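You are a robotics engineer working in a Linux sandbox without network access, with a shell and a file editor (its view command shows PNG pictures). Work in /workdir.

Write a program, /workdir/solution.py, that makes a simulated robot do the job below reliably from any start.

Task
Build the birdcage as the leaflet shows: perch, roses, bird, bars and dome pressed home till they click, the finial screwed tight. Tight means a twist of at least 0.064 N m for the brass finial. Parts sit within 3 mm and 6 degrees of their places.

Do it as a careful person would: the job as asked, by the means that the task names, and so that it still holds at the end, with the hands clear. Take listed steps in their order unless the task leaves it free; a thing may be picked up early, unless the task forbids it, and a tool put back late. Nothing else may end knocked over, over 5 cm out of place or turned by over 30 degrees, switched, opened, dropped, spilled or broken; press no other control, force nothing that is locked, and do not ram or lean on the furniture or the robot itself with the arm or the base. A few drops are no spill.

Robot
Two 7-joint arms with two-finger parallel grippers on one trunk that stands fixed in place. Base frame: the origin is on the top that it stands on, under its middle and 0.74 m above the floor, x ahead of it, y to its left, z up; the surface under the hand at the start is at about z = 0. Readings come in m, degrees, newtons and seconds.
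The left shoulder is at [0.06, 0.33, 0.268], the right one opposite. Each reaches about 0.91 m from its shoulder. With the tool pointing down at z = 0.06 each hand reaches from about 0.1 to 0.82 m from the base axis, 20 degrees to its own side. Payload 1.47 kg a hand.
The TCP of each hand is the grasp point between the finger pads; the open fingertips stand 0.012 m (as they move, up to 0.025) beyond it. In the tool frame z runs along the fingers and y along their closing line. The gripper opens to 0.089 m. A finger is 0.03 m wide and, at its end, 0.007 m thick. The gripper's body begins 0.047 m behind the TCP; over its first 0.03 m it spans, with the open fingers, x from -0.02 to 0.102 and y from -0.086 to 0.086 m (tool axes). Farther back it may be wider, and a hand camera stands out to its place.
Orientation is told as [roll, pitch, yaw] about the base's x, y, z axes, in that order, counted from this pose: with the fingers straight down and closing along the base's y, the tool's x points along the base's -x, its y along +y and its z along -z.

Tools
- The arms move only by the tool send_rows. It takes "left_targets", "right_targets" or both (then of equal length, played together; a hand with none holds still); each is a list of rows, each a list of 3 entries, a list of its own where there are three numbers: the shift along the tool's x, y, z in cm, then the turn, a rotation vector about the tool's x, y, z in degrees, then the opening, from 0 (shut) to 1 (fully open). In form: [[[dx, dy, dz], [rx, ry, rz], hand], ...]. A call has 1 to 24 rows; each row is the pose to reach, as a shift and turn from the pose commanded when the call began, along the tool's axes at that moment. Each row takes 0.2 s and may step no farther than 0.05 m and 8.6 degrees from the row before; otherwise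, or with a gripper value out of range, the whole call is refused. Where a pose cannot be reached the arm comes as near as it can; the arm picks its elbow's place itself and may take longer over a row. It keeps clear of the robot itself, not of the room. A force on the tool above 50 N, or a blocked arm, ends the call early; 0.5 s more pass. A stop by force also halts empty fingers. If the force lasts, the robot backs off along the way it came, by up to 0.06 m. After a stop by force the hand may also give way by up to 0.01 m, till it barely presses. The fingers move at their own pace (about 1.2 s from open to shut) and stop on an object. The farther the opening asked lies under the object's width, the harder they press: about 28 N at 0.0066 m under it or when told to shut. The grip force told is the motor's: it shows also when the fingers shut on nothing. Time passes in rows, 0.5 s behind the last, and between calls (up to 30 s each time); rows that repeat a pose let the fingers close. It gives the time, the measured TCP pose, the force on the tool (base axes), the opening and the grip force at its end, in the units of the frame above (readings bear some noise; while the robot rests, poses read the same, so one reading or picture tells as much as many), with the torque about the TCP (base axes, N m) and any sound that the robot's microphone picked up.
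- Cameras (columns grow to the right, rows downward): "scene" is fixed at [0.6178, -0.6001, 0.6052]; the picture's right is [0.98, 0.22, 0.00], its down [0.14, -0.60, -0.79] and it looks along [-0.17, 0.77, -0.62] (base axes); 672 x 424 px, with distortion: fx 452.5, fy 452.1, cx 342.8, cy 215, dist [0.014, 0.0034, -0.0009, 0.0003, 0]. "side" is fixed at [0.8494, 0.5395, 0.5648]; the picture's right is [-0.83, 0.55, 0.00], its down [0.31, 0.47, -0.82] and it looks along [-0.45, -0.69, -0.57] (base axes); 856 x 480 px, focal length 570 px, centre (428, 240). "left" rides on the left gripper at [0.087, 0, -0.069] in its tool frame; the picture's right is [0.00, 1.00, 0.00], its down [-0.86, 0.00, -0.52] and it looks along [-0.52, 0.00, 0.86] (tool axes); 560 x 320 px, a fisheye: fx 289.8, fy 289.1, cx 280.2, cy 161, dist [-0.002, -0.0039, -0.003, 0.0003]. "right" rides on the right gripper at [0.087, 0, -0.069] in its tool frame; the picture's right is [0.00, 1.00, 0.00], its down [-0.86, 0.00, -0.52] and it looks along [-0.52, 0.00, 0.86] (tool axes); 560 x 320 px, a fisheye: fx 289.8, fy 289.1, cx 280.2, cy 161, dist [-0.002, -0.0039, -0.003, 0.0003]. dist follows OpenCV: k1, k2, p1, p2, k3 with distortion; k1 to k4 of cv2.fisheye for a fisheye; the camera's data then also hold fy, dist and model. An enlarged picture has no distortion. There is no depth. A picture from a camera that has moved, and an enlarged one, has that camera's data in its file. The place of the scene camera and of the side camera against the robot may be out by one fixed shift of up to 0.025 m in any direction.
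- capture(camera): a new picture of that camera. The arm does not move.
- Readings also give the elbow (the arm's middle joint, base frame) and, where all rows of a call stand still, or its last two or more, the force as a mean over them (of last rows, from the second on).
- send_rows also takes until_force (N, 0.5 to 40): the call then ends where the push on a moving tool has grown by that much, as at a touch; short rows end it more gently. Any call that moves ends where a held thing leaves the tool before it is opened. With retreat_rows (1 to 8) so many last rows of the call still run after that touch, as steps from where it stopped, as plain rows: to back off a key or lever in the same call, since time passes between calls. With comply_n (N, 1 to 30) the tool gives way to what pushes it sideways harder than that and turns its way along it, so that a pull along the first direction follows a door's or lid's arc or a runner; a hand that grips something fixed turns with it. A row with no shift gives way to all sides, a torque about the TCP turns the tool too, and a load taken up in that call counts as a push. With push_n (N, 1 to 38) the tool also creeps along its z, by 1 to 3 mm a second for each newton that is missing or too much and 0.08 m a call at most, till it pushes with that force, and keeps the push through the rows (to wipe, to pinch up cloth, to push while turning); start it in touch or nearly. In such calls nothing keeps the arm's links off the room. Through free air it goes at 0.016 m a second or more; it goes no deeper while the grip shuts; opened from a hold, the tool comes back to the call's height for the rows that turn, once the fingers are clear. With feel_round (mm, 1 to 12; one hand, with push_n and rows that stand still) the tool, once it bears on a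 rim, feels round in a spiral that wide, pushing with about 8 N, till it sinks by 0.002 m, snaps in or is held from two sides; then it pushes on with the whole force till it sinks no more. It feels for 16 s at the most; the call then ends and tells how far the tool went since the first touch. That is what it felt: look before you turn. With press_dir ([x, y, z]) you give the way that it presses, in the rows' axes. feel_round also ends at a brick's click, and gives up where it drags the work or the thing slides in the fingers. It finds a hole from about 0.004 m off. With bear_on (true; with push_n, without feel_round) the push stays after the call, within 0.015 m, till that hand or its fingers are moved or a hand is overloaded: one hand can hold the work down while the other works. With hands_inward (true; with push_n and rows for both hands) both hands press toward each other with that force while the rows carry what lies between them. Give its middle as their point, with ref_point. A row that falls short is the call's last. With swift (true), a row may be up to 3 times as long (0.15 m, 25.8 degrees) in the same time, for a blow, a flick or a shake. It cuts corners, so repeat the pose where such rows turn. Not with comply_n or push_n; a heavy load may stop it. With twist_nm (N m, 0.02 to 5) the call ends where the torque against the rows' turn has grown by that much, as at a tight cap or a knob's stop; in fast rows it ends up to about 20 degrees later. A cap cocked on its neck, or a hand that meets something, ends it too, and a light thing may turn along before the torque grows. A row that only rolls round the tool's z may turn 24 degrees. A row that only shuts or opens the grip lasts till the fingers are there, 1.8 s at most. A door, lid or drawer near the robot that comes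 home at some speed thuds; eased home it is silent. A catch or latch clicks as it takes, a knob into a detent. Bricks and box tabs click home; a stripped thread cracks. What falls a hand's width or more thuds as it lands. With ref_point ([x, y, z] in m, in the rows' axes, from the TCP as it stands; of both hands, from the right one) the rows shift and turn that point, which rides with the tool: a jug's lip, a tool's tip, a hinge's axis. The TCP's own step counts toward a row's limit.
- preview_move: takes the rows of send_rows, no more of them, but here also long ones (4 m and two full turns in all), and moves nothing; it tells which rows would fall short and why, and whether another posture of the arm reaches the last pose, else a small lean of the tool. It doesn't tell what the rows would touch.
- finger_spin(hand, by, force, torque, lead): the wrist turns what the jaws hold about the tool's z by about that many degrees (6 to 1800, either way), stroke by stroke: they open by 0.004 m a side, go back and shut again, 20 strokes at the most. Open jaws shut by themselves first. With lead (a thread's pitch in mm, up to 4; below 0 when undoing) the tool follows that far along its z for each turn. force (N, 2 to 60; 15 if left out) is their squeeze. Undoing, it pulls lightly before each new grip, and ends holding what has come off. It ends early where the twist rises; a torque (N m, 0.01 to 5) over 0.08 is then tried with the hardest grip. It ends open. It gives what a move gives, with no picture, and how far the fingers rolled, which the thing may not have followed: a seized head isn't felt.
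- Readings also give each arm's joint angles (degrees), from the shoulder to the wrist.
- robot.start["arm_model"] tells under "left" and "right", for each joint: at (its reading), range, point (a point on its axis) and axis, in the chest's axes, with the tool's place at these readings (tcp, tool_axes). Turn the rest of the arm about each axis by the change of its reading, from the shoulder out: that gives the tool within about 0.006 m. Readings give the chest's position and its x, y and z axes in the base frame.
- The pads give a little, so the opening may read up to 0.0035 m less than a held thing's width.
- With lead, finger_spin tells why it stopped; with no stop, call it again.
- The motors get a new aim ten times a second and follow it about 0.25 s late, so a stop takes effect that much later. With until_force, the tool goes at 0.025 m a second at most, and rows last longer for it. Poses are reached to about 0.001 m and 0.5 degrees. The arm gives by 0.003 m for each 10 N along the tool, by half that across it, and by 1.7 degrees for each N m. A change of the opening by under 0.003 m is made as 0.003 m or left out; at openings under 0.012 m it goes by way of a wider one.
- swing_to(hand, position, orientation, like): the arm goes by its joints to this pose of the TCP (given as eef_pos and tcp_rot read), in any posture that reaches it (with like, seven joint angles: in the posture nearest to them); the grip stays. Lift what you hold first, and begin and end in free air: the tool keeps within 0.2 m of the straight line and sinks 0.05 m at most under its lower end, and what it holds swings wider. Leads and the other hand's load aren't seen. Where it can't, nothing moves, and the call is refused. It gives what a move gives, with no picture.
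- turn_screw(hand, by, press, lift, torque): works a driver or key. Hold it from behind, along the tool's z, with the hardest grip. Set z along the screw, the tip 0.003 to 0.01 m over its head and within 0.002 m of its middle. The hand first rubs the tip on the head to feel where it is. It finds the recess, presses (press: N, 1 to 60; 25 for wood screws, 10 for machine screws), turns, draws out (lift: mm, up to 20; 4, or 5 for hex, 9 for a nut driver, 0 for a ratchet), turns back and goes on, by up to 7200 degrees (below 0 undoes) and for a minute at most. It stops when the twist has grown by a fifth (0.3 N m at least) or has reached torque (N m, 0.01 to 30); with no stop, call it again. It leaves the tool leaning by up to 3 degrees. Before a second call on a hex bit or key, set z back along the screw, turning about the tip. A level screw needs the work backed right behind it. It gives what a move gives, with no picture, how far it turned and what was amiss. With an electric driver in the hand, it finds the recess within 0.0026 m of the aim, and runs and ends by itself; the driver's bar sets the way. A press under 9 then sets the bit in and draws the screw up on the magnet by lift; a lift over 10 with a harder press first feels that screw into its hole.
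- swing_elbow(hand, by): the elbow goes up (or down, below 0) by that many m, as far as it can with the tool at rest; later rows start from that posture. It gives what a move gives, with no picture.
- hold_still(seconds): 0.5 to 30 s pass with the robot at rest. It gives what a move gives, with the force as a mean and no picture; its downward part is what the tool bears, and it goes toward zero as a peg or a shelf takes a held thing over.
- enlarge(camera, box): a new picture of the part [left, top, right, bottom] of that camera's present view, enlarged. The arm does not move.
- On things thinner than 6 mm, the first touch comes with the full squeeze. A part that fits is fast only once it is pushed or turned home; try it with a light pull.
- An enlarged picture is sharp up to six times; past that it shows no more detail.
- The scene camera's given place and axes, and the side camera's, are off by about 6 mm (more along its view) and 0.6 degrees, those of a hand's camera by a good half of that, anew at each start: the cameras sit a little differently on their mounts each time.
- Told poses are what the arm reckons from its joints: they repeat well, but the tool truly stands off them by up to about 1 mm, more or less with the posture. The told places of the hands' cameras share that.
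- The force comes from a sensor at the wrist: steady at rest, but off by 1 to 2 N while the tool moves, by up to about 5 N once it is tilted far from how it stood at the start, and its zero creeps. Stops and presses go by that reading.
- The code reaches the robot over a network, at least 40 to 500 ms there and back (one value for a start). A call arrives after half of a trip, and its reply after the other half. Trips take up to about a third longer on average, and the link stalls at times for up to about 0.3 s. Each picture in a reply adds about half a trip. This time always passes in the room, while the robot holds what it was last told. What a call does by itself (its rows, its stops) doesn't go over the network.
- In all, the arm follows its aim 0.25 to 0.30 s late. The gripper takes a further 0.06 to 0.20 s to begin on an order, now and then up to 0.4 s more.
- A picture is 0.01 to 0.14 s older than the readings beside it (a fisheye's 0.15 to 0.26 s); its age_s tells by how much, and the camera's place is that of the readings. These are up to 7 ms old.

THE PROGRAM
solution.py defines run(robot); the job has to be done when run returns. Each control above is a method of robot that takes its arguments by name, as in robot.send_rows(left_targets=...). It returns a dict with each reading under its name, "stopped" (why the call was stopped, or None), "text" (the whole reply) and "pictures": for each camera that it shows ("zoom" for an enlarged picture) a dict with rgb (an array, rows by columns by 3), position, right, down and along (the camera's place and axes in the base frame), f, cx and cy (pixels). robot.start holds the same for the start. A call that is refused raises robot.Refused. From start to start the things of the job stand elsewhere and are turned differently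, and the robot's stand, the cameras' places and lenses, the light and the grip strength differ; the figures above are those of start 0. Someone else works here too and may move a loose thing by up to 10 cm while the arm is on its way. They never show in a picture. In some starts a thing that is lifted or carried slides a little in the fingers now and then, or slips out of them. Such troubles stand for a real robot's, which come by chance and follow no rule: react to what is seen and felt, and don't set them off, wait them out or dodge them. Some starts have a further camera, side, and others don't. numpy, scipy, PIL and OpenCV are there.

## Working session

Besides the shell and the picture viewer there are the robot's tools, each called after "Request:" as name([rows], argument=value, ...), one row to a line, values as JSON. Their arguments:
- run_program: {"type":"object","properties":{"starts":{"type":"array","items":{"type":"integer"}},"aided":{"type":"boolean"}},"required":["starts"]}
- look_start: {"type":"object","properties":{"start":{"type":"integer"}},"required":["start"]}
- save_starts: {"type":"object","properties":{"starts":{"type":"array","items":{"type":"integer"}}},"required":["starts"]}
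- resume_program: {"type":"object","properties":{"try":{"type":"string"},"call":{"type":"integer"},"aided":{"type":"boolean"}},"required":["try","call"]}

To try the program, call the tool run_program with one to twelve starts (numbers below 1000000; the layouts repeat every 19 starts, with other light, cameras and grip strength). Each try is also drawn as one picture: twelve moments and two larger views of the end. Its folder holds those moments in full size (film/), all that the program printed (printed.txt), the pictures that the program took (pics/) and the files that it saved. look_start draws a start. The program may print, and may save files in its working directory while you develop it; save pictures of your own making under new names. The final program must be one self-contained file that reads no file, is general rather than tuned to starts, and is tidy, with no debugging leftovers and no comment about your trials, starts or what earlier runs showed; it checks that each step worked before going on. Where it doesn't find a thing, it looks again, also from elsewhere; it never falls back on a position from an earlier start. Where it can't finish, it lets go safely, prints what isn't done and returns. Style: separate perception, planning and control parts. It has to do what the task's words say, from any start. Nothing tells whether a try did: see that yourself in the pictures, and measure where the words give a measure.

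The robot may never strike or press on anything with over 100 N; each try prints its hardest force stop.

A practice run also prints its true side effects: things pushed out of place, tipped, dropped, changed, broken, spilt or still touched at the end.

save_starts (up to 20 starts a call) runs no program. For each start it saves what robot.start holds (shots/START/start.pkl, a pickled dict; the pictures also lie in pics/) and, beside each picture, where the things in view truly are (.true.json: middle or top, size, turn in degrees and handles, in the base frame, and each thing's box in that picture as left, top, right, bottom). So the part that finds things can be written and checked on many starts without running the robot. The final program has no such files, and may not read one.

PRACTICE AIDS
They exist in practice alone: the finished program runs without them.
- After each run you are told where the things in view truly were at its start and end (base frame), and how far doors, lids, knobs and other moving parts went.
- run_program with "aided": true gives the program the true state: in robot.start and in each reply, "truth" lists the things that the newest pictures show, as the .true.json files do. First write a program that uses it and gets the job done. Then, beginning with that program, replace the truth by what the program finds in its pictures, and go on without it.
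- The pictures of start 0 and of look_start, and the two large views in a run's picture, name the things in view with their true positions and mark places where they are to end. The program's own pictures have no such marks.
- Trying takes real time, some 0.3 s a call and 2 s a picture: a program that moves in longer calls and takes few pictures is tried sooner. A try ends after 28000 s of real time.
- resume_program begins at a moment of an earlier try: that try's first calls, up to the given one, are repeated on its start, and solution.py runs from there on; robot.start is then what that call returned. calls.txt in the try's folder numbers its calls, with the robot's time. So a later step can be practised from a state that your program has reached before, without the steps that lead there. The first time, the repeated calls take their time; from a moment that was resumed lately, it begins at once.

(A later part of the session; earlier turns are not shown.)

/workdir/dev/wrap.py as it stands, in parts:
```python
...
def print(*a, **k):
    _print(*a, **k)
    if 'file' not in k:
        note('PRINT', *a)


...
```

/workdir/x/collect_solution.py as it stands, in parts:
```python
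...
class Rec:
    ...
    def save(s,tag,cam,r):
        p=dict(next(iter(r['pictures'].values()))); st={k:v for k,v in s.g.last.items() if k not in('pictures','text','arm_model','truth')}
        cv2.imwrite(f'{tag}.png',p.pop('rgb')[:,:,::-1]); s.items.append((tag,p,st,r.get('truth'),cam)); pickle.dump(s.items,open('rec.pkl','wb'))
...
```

Request:
run_program(starts=[217,218,219,220,221,222,223])

```text
start 217: the program ran to its end; ended at 2154 s after 1313 calls; force stops 0; side effects: none; picture: runs/070_start217/film.png
truly, at the start (base frame, m): green cage ring middle [0.475, -0.205, 0.024], turned 90.0 degrees; turned perch middle [0.485, -0.027, 0.019], turned 33.0 degrees; china bluebird middle [0.547, 0.062, 0.021], turned 69.0 degrees; mauve paper rose middle [0.482, -0.077, 0.022], turned -178.0 degrees; mauve paper rose middle [0.296, 0.186, 0.022], turned 6.0 degrees; cage bar middle [0.345, -0.125, 0.076], turned 90.0 degrees; cage bar middle [0.345, -0.17, 0.076], turned 90.0 degrees; cage bar middle [0.345, -0.215, 0.076], turned 90.0 degrees; cage bar middle [0.345, -0.26, 0.076], turned 90.0 degrees; cage bar middle [0.345, 0.125, 0.076], turned 90.0 degrees; cage bar middle [0.345, 0.17, 0.076], turned 90.0 degrees; cage bar middle [0.345, 0.215, 0.076], turned 90.0 degrees; cage bar middle [0.345, 0.26, 0.076], turned 90.0 degrees; wire dome middle [0.51, 0.193, 0.05], turned 90.0 degrees; brass finial middle [0.444, 0.345, 0.014], turned -6.0 degrees; green cage plinth middle [0.38, 0.0, 0.02], turned 90.0 degrees
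truly, at the end (base frame, m): green cage ring middle [0.38, -0.001, 0.133], turned -135.0 degrees; turned perch middle [0.38, -0.001, 0.043], turned 173.0 degrees; china bluebird middle [0.38, 0.002, 0.079], turned 91.0 degrees; mauve paper rose middle [0.399, 0.02, 0.03], turned 40.0 degrees; mauve paper rose middle [0.399, -0.021, 0.03], turned -37.0 degrees; cage bar middle [0.399, 0.047, 0.077], turned 107.0 degrees; cage bar middle [0.428, -0.02, 0.077], turned -91.0 degrees; cage bar middle [0.359, 0.047, 0.077], turned -78.0 degrees; cage bar middle [0.332, 0.018, 0.077], turned 17.0 degrees; cage bar middle [0.332, -0.022, 0.077], turned 43.0 degrees; cage bar middle [0.4, -0.049, 0.077], turned 85.0 degrees; cage bar middle [0.428, 0.019, 0.077], turned -16.0 degrees; cage bar middle [0.36, -0.049, 0.077], turned 179.0 degrees; wire dome middle [0.38, -0.001, 0.169], turned -180.0 degrees; brass finial middle [0.38, -0.001, 0.213], turned 163.0 degrees
The rose did not go home.
The rose slipped out of the fingers.
The dome slipped out of the fingers.
The dome did not find its seat.
The birdcage is built.

start 218: the program ran to its end; ended at 2129 s after 1137 calls; force stops 0; side effects: none; picture: runs/070_start218/film.png
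truly, at the start (base frame, m): green cage ring middle [0.475, -0.205, 0.024], turned 90.0 degrees; turned perch middle [0.557, -0.09, 0.019], turned -147.0 degrees; china bluebird middle [0.487, 0.0, 0.021], turned 56.0 degrees; mauve paper rose middle [0.49, -0.105, 0.022], turned 33.0 degrees; mauve paper rose middle [0.3, 0.211, 0.022], turned -140.0 degrees; cage bar middle [0.345, -0.125, 0.076], turned 90.0 degrees; cage bar middle [0.345, -0.17, 0.076], turned 90.0 degrees; cage bar middle [0.345, -0.215, 0.076], turned 90.0 degrees; cage bar middle [0.345, -0.26, 0.076], turned 90.0 degrees; cage bar middle [0.345, 0.125, 0.076], turned 90.0 degrees; cage bar middle [0.345, 0.17, 0.076], turned 90.0 degrees; cage bar middle [0.345, 0.215, 0.076], turned 90.0 degrees; cage bar middle [0.345, 0.26, 0.076], turned 90.0 degrees; wire dome middle [0.495, 0.207, 0.05], turned -157.0 degrees; brass finial middle [0.263, 0.301, 0.014], turned -122.0 degrees; green cage plinth middle [0.38, 0.0, 0.02], turned 90.0 degrees
truly, at the end (base frame, m): green cage ring middle [0.382, 0.002, 0.133], turned 42.0 degrees; turned perch middle [0.382, 0.002, 0.043], turned -90.0 degrees; china bluebird middle [0.382, 0.005, 0.079], turned 88.0 degrees; mauve paper rose middle [0.401, -0.019, 0.03], turned -71.0 degrees; mauve paper rose middle [0.402, 0.023, 0.03], turned -67.0 degrees; cage bar middle [0.334, 0.024, 0.077], turned -17.0 degrees; cage bar middle [0.4, -0.047, 0.077], turned 164.0 degrees; cage bar middle [0.403, 0.049, 0.077], turned -93.0 degrees; cage bar middle [0.36, -0.045, 0.077], turned 33.0 degrees; cage bar middle [0.429, -0.02, 0.077], turned -18.0 degrees; cage bar middle [0.364, 0.051, 0.077], turned 147.0 degrees; cage bar middle [0.43, 0.02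, 0.077], turned 121.0 degrees; cage bar middle [0.333, -0.016, 0.077], turned 90.0 degrees; wire dome middle [0.382, 0.002, 0.169], turned 42.0 degrees; brass finial middle [0.382, 0.002, 0.213], turned 38.0 degrees
The bar did not find its seat.
The bar did not find its seat.
The birdcage is built.

start 219: the program ran to its end; ended at 2322 s after 1182 calls; force stops 0; side effects: none; picture: runs/070_start219/film.png
truly, at the start (base frame, m): green cage ring middle [0.475, -0.205, 0.024], turned 90.0 degrees; turned perch middle [0.553, 0.018, 0.019], turned 179.0 degrees; china bluebird middle [0.48, -0.068, 0.021], turned 78.0 degrees; mauve paper rose middle [0.541, 0.213, 0.022], turned -83.0 degrees; mauve paper rose middle [0.55, 0.114, 0.022], turned 125.0 degrees; cage bar middle [0.345, -0.125, 0.076], turned 90.0 degrees; cage bar middle [0.345, -0.17, 0.076], turned 90.0 degrees; cage bar middle [0.345, -0.215, 0.076], turned 90.0 degrees; cage bar middle [0.345, -0.26, 0.076], turned 90.0 degrees; cage bar middle [0.345, 0.125, 0.076], turned 90.0 degrees; cage bar middle [0.345, 0.17, 0.076], turned 90.0 degrees; cage bar middle [0.345, 0.215, 0.076], turned 90.0 degrees; cage bar middle [0.345, 0.26, 0.076], turned 90.0 degrees; wire dome middle [0.46, 0.205, 0.05], turned 90.0 degrees; brass finial middle [0.544, 0.379, 0.014], turned -155.0 degrees; green cage plinth middle [0.38, 0.0, 0.02], turned 90.0 degrees
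truly, at the end (base frame, m): green cage ring middle [0.381, 0.001, 0.133], turned 178.0 degrees; turned perch middle [0.381, 0.0, 0.043], turned 96.0 degrees; china bluebird middle [0.382, 0.003, 0.079], turned 88.0 degrees; mauve paper rose middle [0.403, 0.02, 0.03], turned 156.0 degrees; mauve paper rose middle [0.4, -0.022, 0.03], turned 77.0 degrees; cage bar middle [0.333, -0.018, 0.077], turned -78.0 degrees; cage bar middle [0.429, -0.021, 0.077], turned 24.0 degrees; cage bar middle [0.403, 0.048, 0.077], turned -125.0 degrees; cage bar middle [0.4, -0.048, 0.077], turned 29.0 degrees; cage bar middle [0.36, -0.047, 0.077], turned 162.0 degrees; cage bar middle [0.43, 0.019, 0.077], turned 117.0 degrees; cage bar middle [0.334, 0.022, 0.077], turned 32.0 degrees; cage bar middle [0.363, 0.049, 0.077], turned 166.0 degrees; wire dome middle [0.381, 0.001, 0.169], turned 44.0 degrees; brass finial middle [0.381, 0.001, 0.213], turned -90.0 degrees
The rose slipped out of the fingers.
The bar did not find its seat.
The bar is not to be made out in the fingers.
The birdcage is built.

start 220: the program ran to its end; ended at 2022 s after 1195 calls; force stops 0; side effects: none; picture: runs/070_start220/film.png
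truly, at the start (base frame, m): green cage ring middle [0.475, -0.205, 0.024], turned 90.0 degrees; turned perch middle [0.264, -0.098, 0.008], turned -8.0 degrees; china bluebird middle [0.541, 0.19, 0.021], turned 91.0 degrees; mauve paper rose middle [0.553, 0.056, 0.022], turned -163.0 degrees; mauve paper rose middle [0.385, 0.098, 0.022], turned -106.0 degrees; cage bar middle [0.345, -0.125, 0.076], turned 90.0 degrees; cage bar middle [0.345, -0.17, 0.076], turned 90.0 degrees; cage bar middle [0.345, -0.215, 0.076], turned 90.0 degrees; cage bar middle [0.345, -0.26, 0.076], turned 90.0 degrees; cage bar middle [0.345, 0.125, 0.076], turned 90.0 degrees; cage bar middle [0.345, 0.17, 0.076], turned 90.0 degrees; cage bar middle [0.345, 0.215, 0.076], turned 90.0 degrees; cage bar middle [0.345, 0.26, 0.076], turned 90.0 degrees; wire dome middle [0.46, 0.205, 0.05], turned 90.0 degrees; brass finial middle [0.547, 0.259, 0.025], turned 11.0 degrees; birdcage leaflet middle [0.16, 0.008, 0.133], turned 90.0 degrees
truly, at the end (base frame, m): green cage ring middle [0.379, -0.002, 0.133], turned -96.0 degrees; turned perch middle [0.379, -0.002, 0.043], turned 169.0 degrees; china bluebird middle [0.379, 0.001, 0.079], turned 84.0 degrees; mauve paper rose middle [0.401, 0.016, 0.03], turned 81.0 degrees; mauve paper rose middle [0.397, -0.024, 0.03], turned -82.0 degrees; cage bar middle [0.355, -0.048, 0.077], turned -20.0 degrees; cage bar middle [0.364, 0.047, 0.077], turned -176.0 degrees; cage bar middle [0.333, 0.022, 0.077], turned -17.0 degrees; cage bar middle [0.395, -0.052, 0.077], turned 142.0 degrees; cage bar middle [0.33, -0.018, 0.077], turned 132.0 degrees; cage bar middle [0.429, 0.013, 0.077], turned -78.0 degrees; cage bar middle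 [0.403, 0.044, 0.077], turned 6.0 degrees; cage bar middle [0.425, -0.027, 0.077], turned -169.0 degrees; wire dome middle [0.379, -0.002, 0.169], turned 174.0 degrees; brass finial middle [0.379, -0.002, 0.213], turned 96.0 degrees
There is no room to fit the rose.
The bar slipped out of the fingers.
The bar is not where it was seen.
The birdcage is built.

start 221: the program ran to its end; ended at 1754 s after 960 calls; force stops 0; side effects: none; picture: runs/070_start221/film.png
truly, at the start (base frame, m): green cage ring middle [0.475, -0.205, 0.024], turned 90.0 degrees; turned perch middle [0.483, 0.007, 0.019], turned -128.0 degrees; china bluebird middle [0.463, -0.101, 0.021], turned -5.0 degrees; mauve paper rose middle [0.564, -0.019, 0.022], turned -160.0 degrees; mauve paper rose middle [0.56, 0.148, 0.022], turned 54.0 degrees; cage bar middle [0.345, -0.125, 0.076], turned 90.0 degrees; cage bar middle [0.345, -0.17, 0.076], turned 90.0 degrees; cage bar middle [0.345, -0.215, 0.076], turned 90.0 degrees; cage bar middle [0.345, -0.26, 0.076], turned 90.0 degrees; cage bar middle [0.345, 0.125, 0.076], turned 90.0 degrees; cage bar middle [0.345, 0.17, 0.076], turned 90.0 degrees; cage bar middle [0.345, 0.215, 0.076], turned 90.0 degrees; cage bar middle [0.345, 0.26, 0.076], turned 90.0 degrees; wire dome middle [0.46, 0.205, 0.05], turned 90.0 degrees; brass finial middle [0.311, 0.275, 0.025], turned -111.0 degrees; birdcage leaflet middle [0.17, -0.009, 0.133], turned 92.0 degrees
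truly, at the end (base frame, m): green cage ring middle [0.379, 0.0, 0.133], turned 85.0 degrees; turned perch middle [0.379, 0.0, 0.043], turned -30.0 degrees; china bluebird middle [0.38, 0.002, 0.079], turned 85.0 degrees; mauve paper rose middle [0.401, 0.019, 0.03], turned -115.0 degrees; mauve paper rose middle [0.397, -0.023, 0.03], turned 3.0 degrees; cage bar middle [0.426, -0.024, 0.077], turned 56.0 degrees; cage bar middle [0.33, -0.016, 0.077], turned 36.0 degrees; cage bar middle [0.333, 0.023, 0.077], turned -123.0 degrees; cage bar middle [0.395, -0.05, 0.077], turned -106.0 degrees; cage bar middle [0.356, -0.047, 0.077], turned 26.0 degrees; cage bar middle [0.429, 0.015, 0.077], turned 15.0 degrees; cage bar middle [0.403, 0.046, 0.077], turned 58.0 degrees; cage bar middle [0.363, 0.049, 0.077], turned -138.0 degrees; wire dome middle [0.379, 0.0, 0.169], turned 130.0 degrees; brass finial middle [0.379, 0.0, 0.213], turned 4.0 degrees
The birdcage is built.

start 222: the program ran to its end; ended at 1872 s after 962 calls; force stops 0; side effects: none; picture: runs/070_start222/film.png
truly, at the start (base frame, m): green cage ring middle [0.475, -0.205, 0.024], turned 90.0 degrees; turned perch middle [0.409, -0.091, 0.019], turned 162.0 degrees; china bluebird middle [0.547, -0.03, 0.021], turned -13.0 degrees; mauve paper rose middle [0.472, -0.107, 0.022], turned -126.0 degrees; mauve paper rose middle [0.299, 0.181, 0.022], turned -161.0 degrees; cage bar middle [0.345, -0.125, 0.076], turned 90.0 degrees; cage bar middle [0.345, -0.17, 0.076], turned 90.0 degrees; cage bar middle [0.345, -0.215, 0.076], turned 90.0 degrees; cage bar middle [0.345, -0.26, 0.076], turned 90.0 degrees; cage bar middle [0.345, 0.125, 0.076], turned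 90.0 degrees; cage bar middle [0.345, 0.17, 0.076], turned 90.0 degrees; cage bar middle [0.345, 0.215, 0.076], turned 90.0 degrees; cage bar middle [0.345, 0.26, 0.076], turned 90.0 degrees; wire dome middle [0.43, 0.203, 0.05], turned -62.0 degrees; brass finial middle [0.266, 0.291, 0.014], turned -179.0 degrees; green cage plinth middle [0.38, 0.0, 0.02], turned 90.0 degrees
truly, at the end (base frame, m): green cage ring middle [0.38, 0.001, 0.133], turned 178.0 degrees; turned perch middle [0.38, 0.001, 0.043], turned -163.0 degrees; china bluebird middle [0.38, 0.004, 0.079], turned 90.0 degrees; mauve paper rose middle [0.399, -0.021, 0.03], turned 109.0 degrees; mauve paper rose middle [0.401, 0.022, 0.03], turned -115.0 degrees; cage bar middle [0.427, -0.02, 0.077], turned -77.0 degrees; cage bar middle [0.359, -0.046, 0.077], turned 12.0 degrees; cage bar middle [0.332, 0.022, 0.077], turned -3.0 degrees; cage bar middle [0.398, -0.047, 0.077], turned 9.0 degrees; cage bar middle [0.331, -0.017, 0.077], turned -165.0 degrees; cage bar middle [0.429, 0.02, 0.077], turned -8.0 degrees; cage bar middle [0.361, 0.05, 0.077], turned -31.0 degrees; cage bar middle [0.401, 0.049, 0.077], turned -42.0 degrees; wire dome middle [0.38, 0.001, 0.169], turned -137.0 degrees; brass finial middle [0.38, 0.001, 0.213], turned -18.0 degrees
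The birdcage is built.

start 223: the program ran to its end; ended at 1514 s after 949 calls; force stops 0; side effects: none; picture: runs/070_start223/film.png
truly, at the start (base frame, m): green cage ring middle [0.475, -0.205, 0.024], turned 90.0 degrees; turned perch middle [0.314, -0.105, 0.019], turned 82.0 degrees; china bluebird middle [0.532, -0.05, 0.022], turned 122.0 degrees; mauve paper rose middle [0.565, 0.195, 0.022], turned 89.0 degrees; mauve paper rose middle [0.562, 0.131, 0.022], turned 153.0 degrees; cage bar middle [0.345, -0.125, 0.076], turned 90.0 degrees; cage bar middle [0.345, -0.17, 0.076], turned 90.0 degrees; cage bar middle [0.345, -0.215, 0.076], turned 90.0 degrees; cage bar middle [0.345, -0.26, 0.076], turned 90.0 degrees; cage bar middle [0.345, 0.125, 0.076], turned 90.0 degrees; cage bar middle [0.345, 0.17, 0.076], turned 90.0 degrees; cage bar middle [0.345, 0.215, 0.076], turned 90.0 degrees; cage bar middle [0.345, 0.26, 0.076], turned 90.0 degrees; wire dome middle [0.46, 0.205, 0.05], turned 90.0 degrees; brass finial middle [0.421, 0.312, 0.025], turned 34.0 degrees; birdcage leaflet middle [0.166, 0.039, 0.133], turned 91.0 degrees
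truly, at the end (base frame, m): green cage ring middle [0.377, 0.0, 0.133], turned -139.0 degrees; turned perch middle [0.377, 0.0, 0.043], turned 139.0 degrees; china bluebird middle [0.377, 0.003, 0.079], turned 88.0 degrees; mauve paper rose middle [0.399, 0.02, 0.03], turned 146.0 degrees; mauve paper rose middle [0.396, -0.022, 0.03], turned 104.0 degrees; cage bar middle [0.355, -0.046, 0.077], turned 175.0 degrees; cage bar middle [0.426, 0.018, 0.077], turned 16.0 degrees; cage bar middle [0.36, 0.049, 0.077], turned 54.0 degrees; cage bar middle [0.4, 0.047, 0.077], turned 116.0 degrees; cage bar middle [0.424, -0.022, 0.077], turned 24.0 degrees; cage bar middle [0.33, 0.023, 0.077], turned 162.0 degrees; cage bar middle [0.328, -0.017, 0.077], turned 146.0 degrees; cage bar middle [0.394, -0.049, 0.077], turned -47.0 degrees; wire dome middle [0.377, 0.0, 0.169], turned 86.0 degrees; brass finial middle [0.377, 0.0, 0.213], turned 134.0 degrees
The birdcage is built.
```

```bash
cd /workdir; python - <<'E'
from PIL import Image
import glob
ims=[]
for s in range(217,224):
    im=Image.open(f'runs/070_start{s}/film.png').convert('RGB')
    ims.append(im.crop((960,400,1280,600)).resize((480,300),Image.LANCZOS))
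W=Image.new('RGB',(480*4,600))
for i,im in enumerate(ims): W.paste(im,(480*(i%4),300*(i//4)))
W.save('/tmp/ends_070.png')
import numpy as np
# centre, ring turn, bird (x,y,turn), roses, bars as the run reported them
R={217:((.38,-.001),-135,(.38,.002,91),[(.399,.02),(.399,-.021)],[(.399,.047),(.428,-.02),(.359,.047),(.332,.018),(.332,-.022),(.4,-.049),(.428,.019),(.36,-.049)]),
218:((.382,.002),42,(.382,.005,88),[(.401,-.019),(.402,.023)],[(.334,.024),(.4,-.047),(.403,.049),(.36,-.045),(.429,-.02),(.364,.051),(.43,.02),(.333,-.016)]),
219:((.381,.001),178,(.382,.003,88),[(.403,.02),(.4,-.022)],[(.333,-.018),(.429,-.021),(.403,.048),(.4,-.048),(.36,-.047),(.43,.019),(.334,.022),(.363,.049)]),
220:((.379,-.002),-96,(.379,.001,84),[(.401,.016),(.397,-.024)],[(.355,-.048),(.364,.047),(.333,.022),(.395,-.052),(.33,-.018),(.429,.013),(.403,.044),(.425,-.027)]),
221:((.379,0),85,(.38,.002,85),[(.401,.019),(.397,-.023)],[(.426,-.024),(.33,-.016),(.333,.023),(.395,-.05),(.356,-.047),(.429,.015),(.403,.046),(.363,.049)]),
222:((.38,.001),178,(.38,.004,90),[(.399,-.021),(.401,.022)],[(.427,-.02),(.359,-.046),(.332,.022),(.398,-.047),(.331,-.017),(.429,.02),(.361,.05),(.401,.049)]),
223:((.377,0),-139,(.377,.003,88),[(.399,.02),(.396,-.022)],[(.355,-.046),(.426,.018),(.36,.049),(.4,.047),(.424,-.022),(.33,.023),(.328,-.017),(.394,-.049)])}
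for s,(c,rt,b,ro,ba) in R.items():
    c=np.array(c); v=np.array(ba)-c
    a=np.degrees(np.arctan2(v[:,1],v[:,0])); t=((a-22.5+22.5)%45-22.5).mean()
    slots=np.round((a-22.5-t)/45)
    ideal=.052*np.c_[np.cos(np.radians(22.5+t+45*slots)),np.sin(np.radians(22.5+t+45*slots))]
    print(s,'cage turn %.1f'%t,'distinct holes',len(set(slots%8)),'bar err mm %.1f'%(1e3*np.linalg.norm(v-ideal,axis=1).max()),'bird vs cage %.1f deg'%(b[2]-90-t),'ring vs cage %.1f'%((rt-t+22.5)%45-22.5))
E
cmp solution.py /tmp/final_069.py && echo same
```

```text
217 cage turn 0.6 distinct holes 8 bar err mm 0.7 bird vs cage 0.4 deg ring vs cage -0.6
218 cage turn -2.2 distinct holes 8 bar err mm 0.8 bird vs cage 0.2 deg ring vs cage -0.8
219 cage turn -1.7 distinct holes 8 bar err mm 0.9 bird vs cage -0.3 deg ring vs cage -0.3
220 cage turn -5.2 distinct holes 8 bar err mm 0.8 bird vs cage -0.8 deg ring vs cage -0.8
221 cage turn -4.6 distinct holes 8 bar err mm 1.1 bird vs cage -0.4 deg ring vs cage -0.4
222 cage turn -1.5 distinct holes 8 bar err mm 0.8 bird vs cage 1.5 deg ring vs cage -0.5
223 cage turn -3.2 distinct holes 8 bar err mm 1.0 bird vs cage 1.2 deg ring vs cage -0.8
same
```

View /workdir/runs/070_start220/film.png

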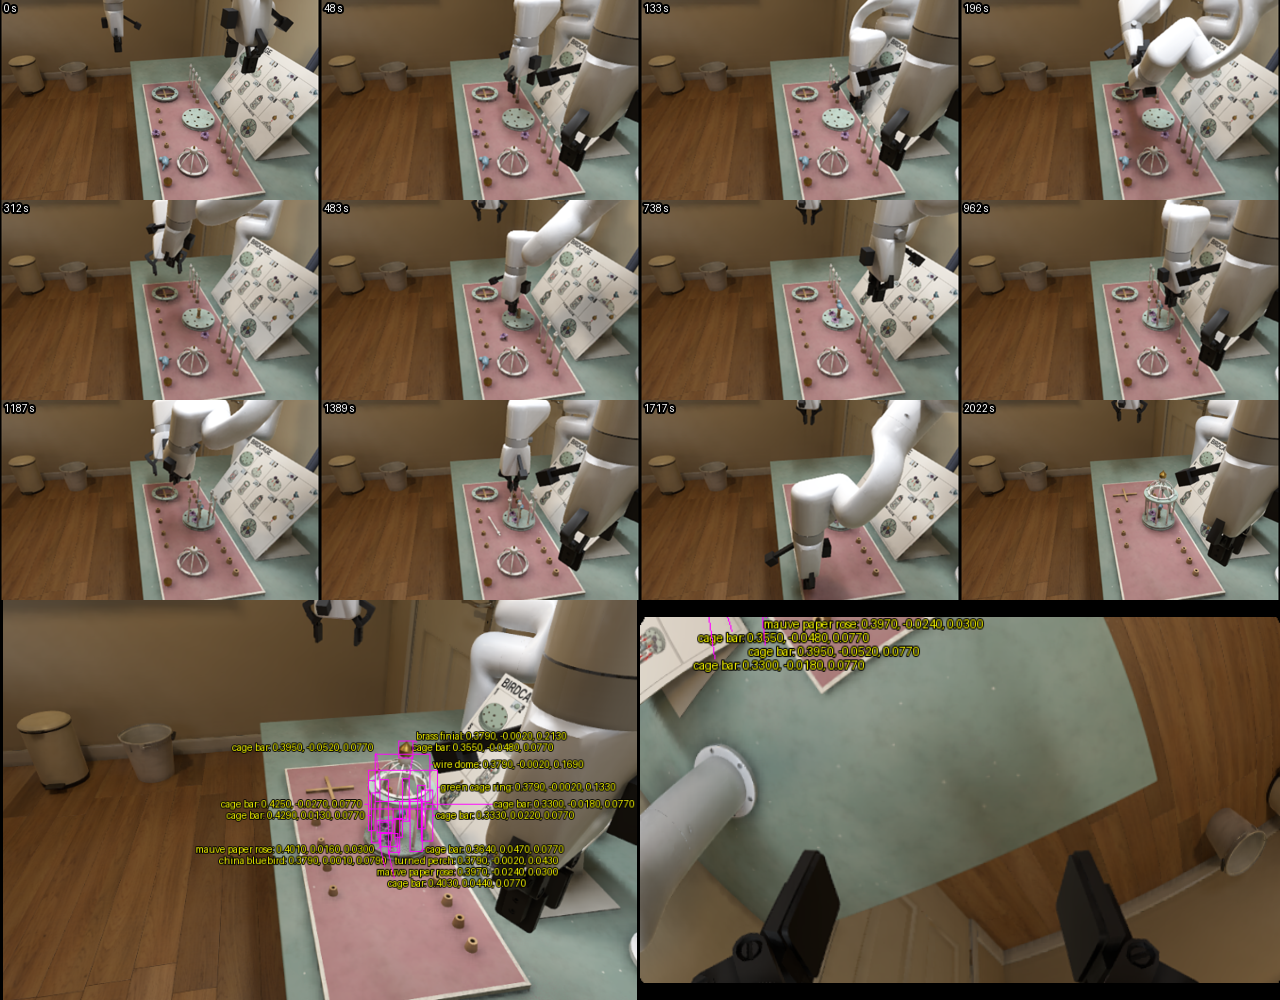

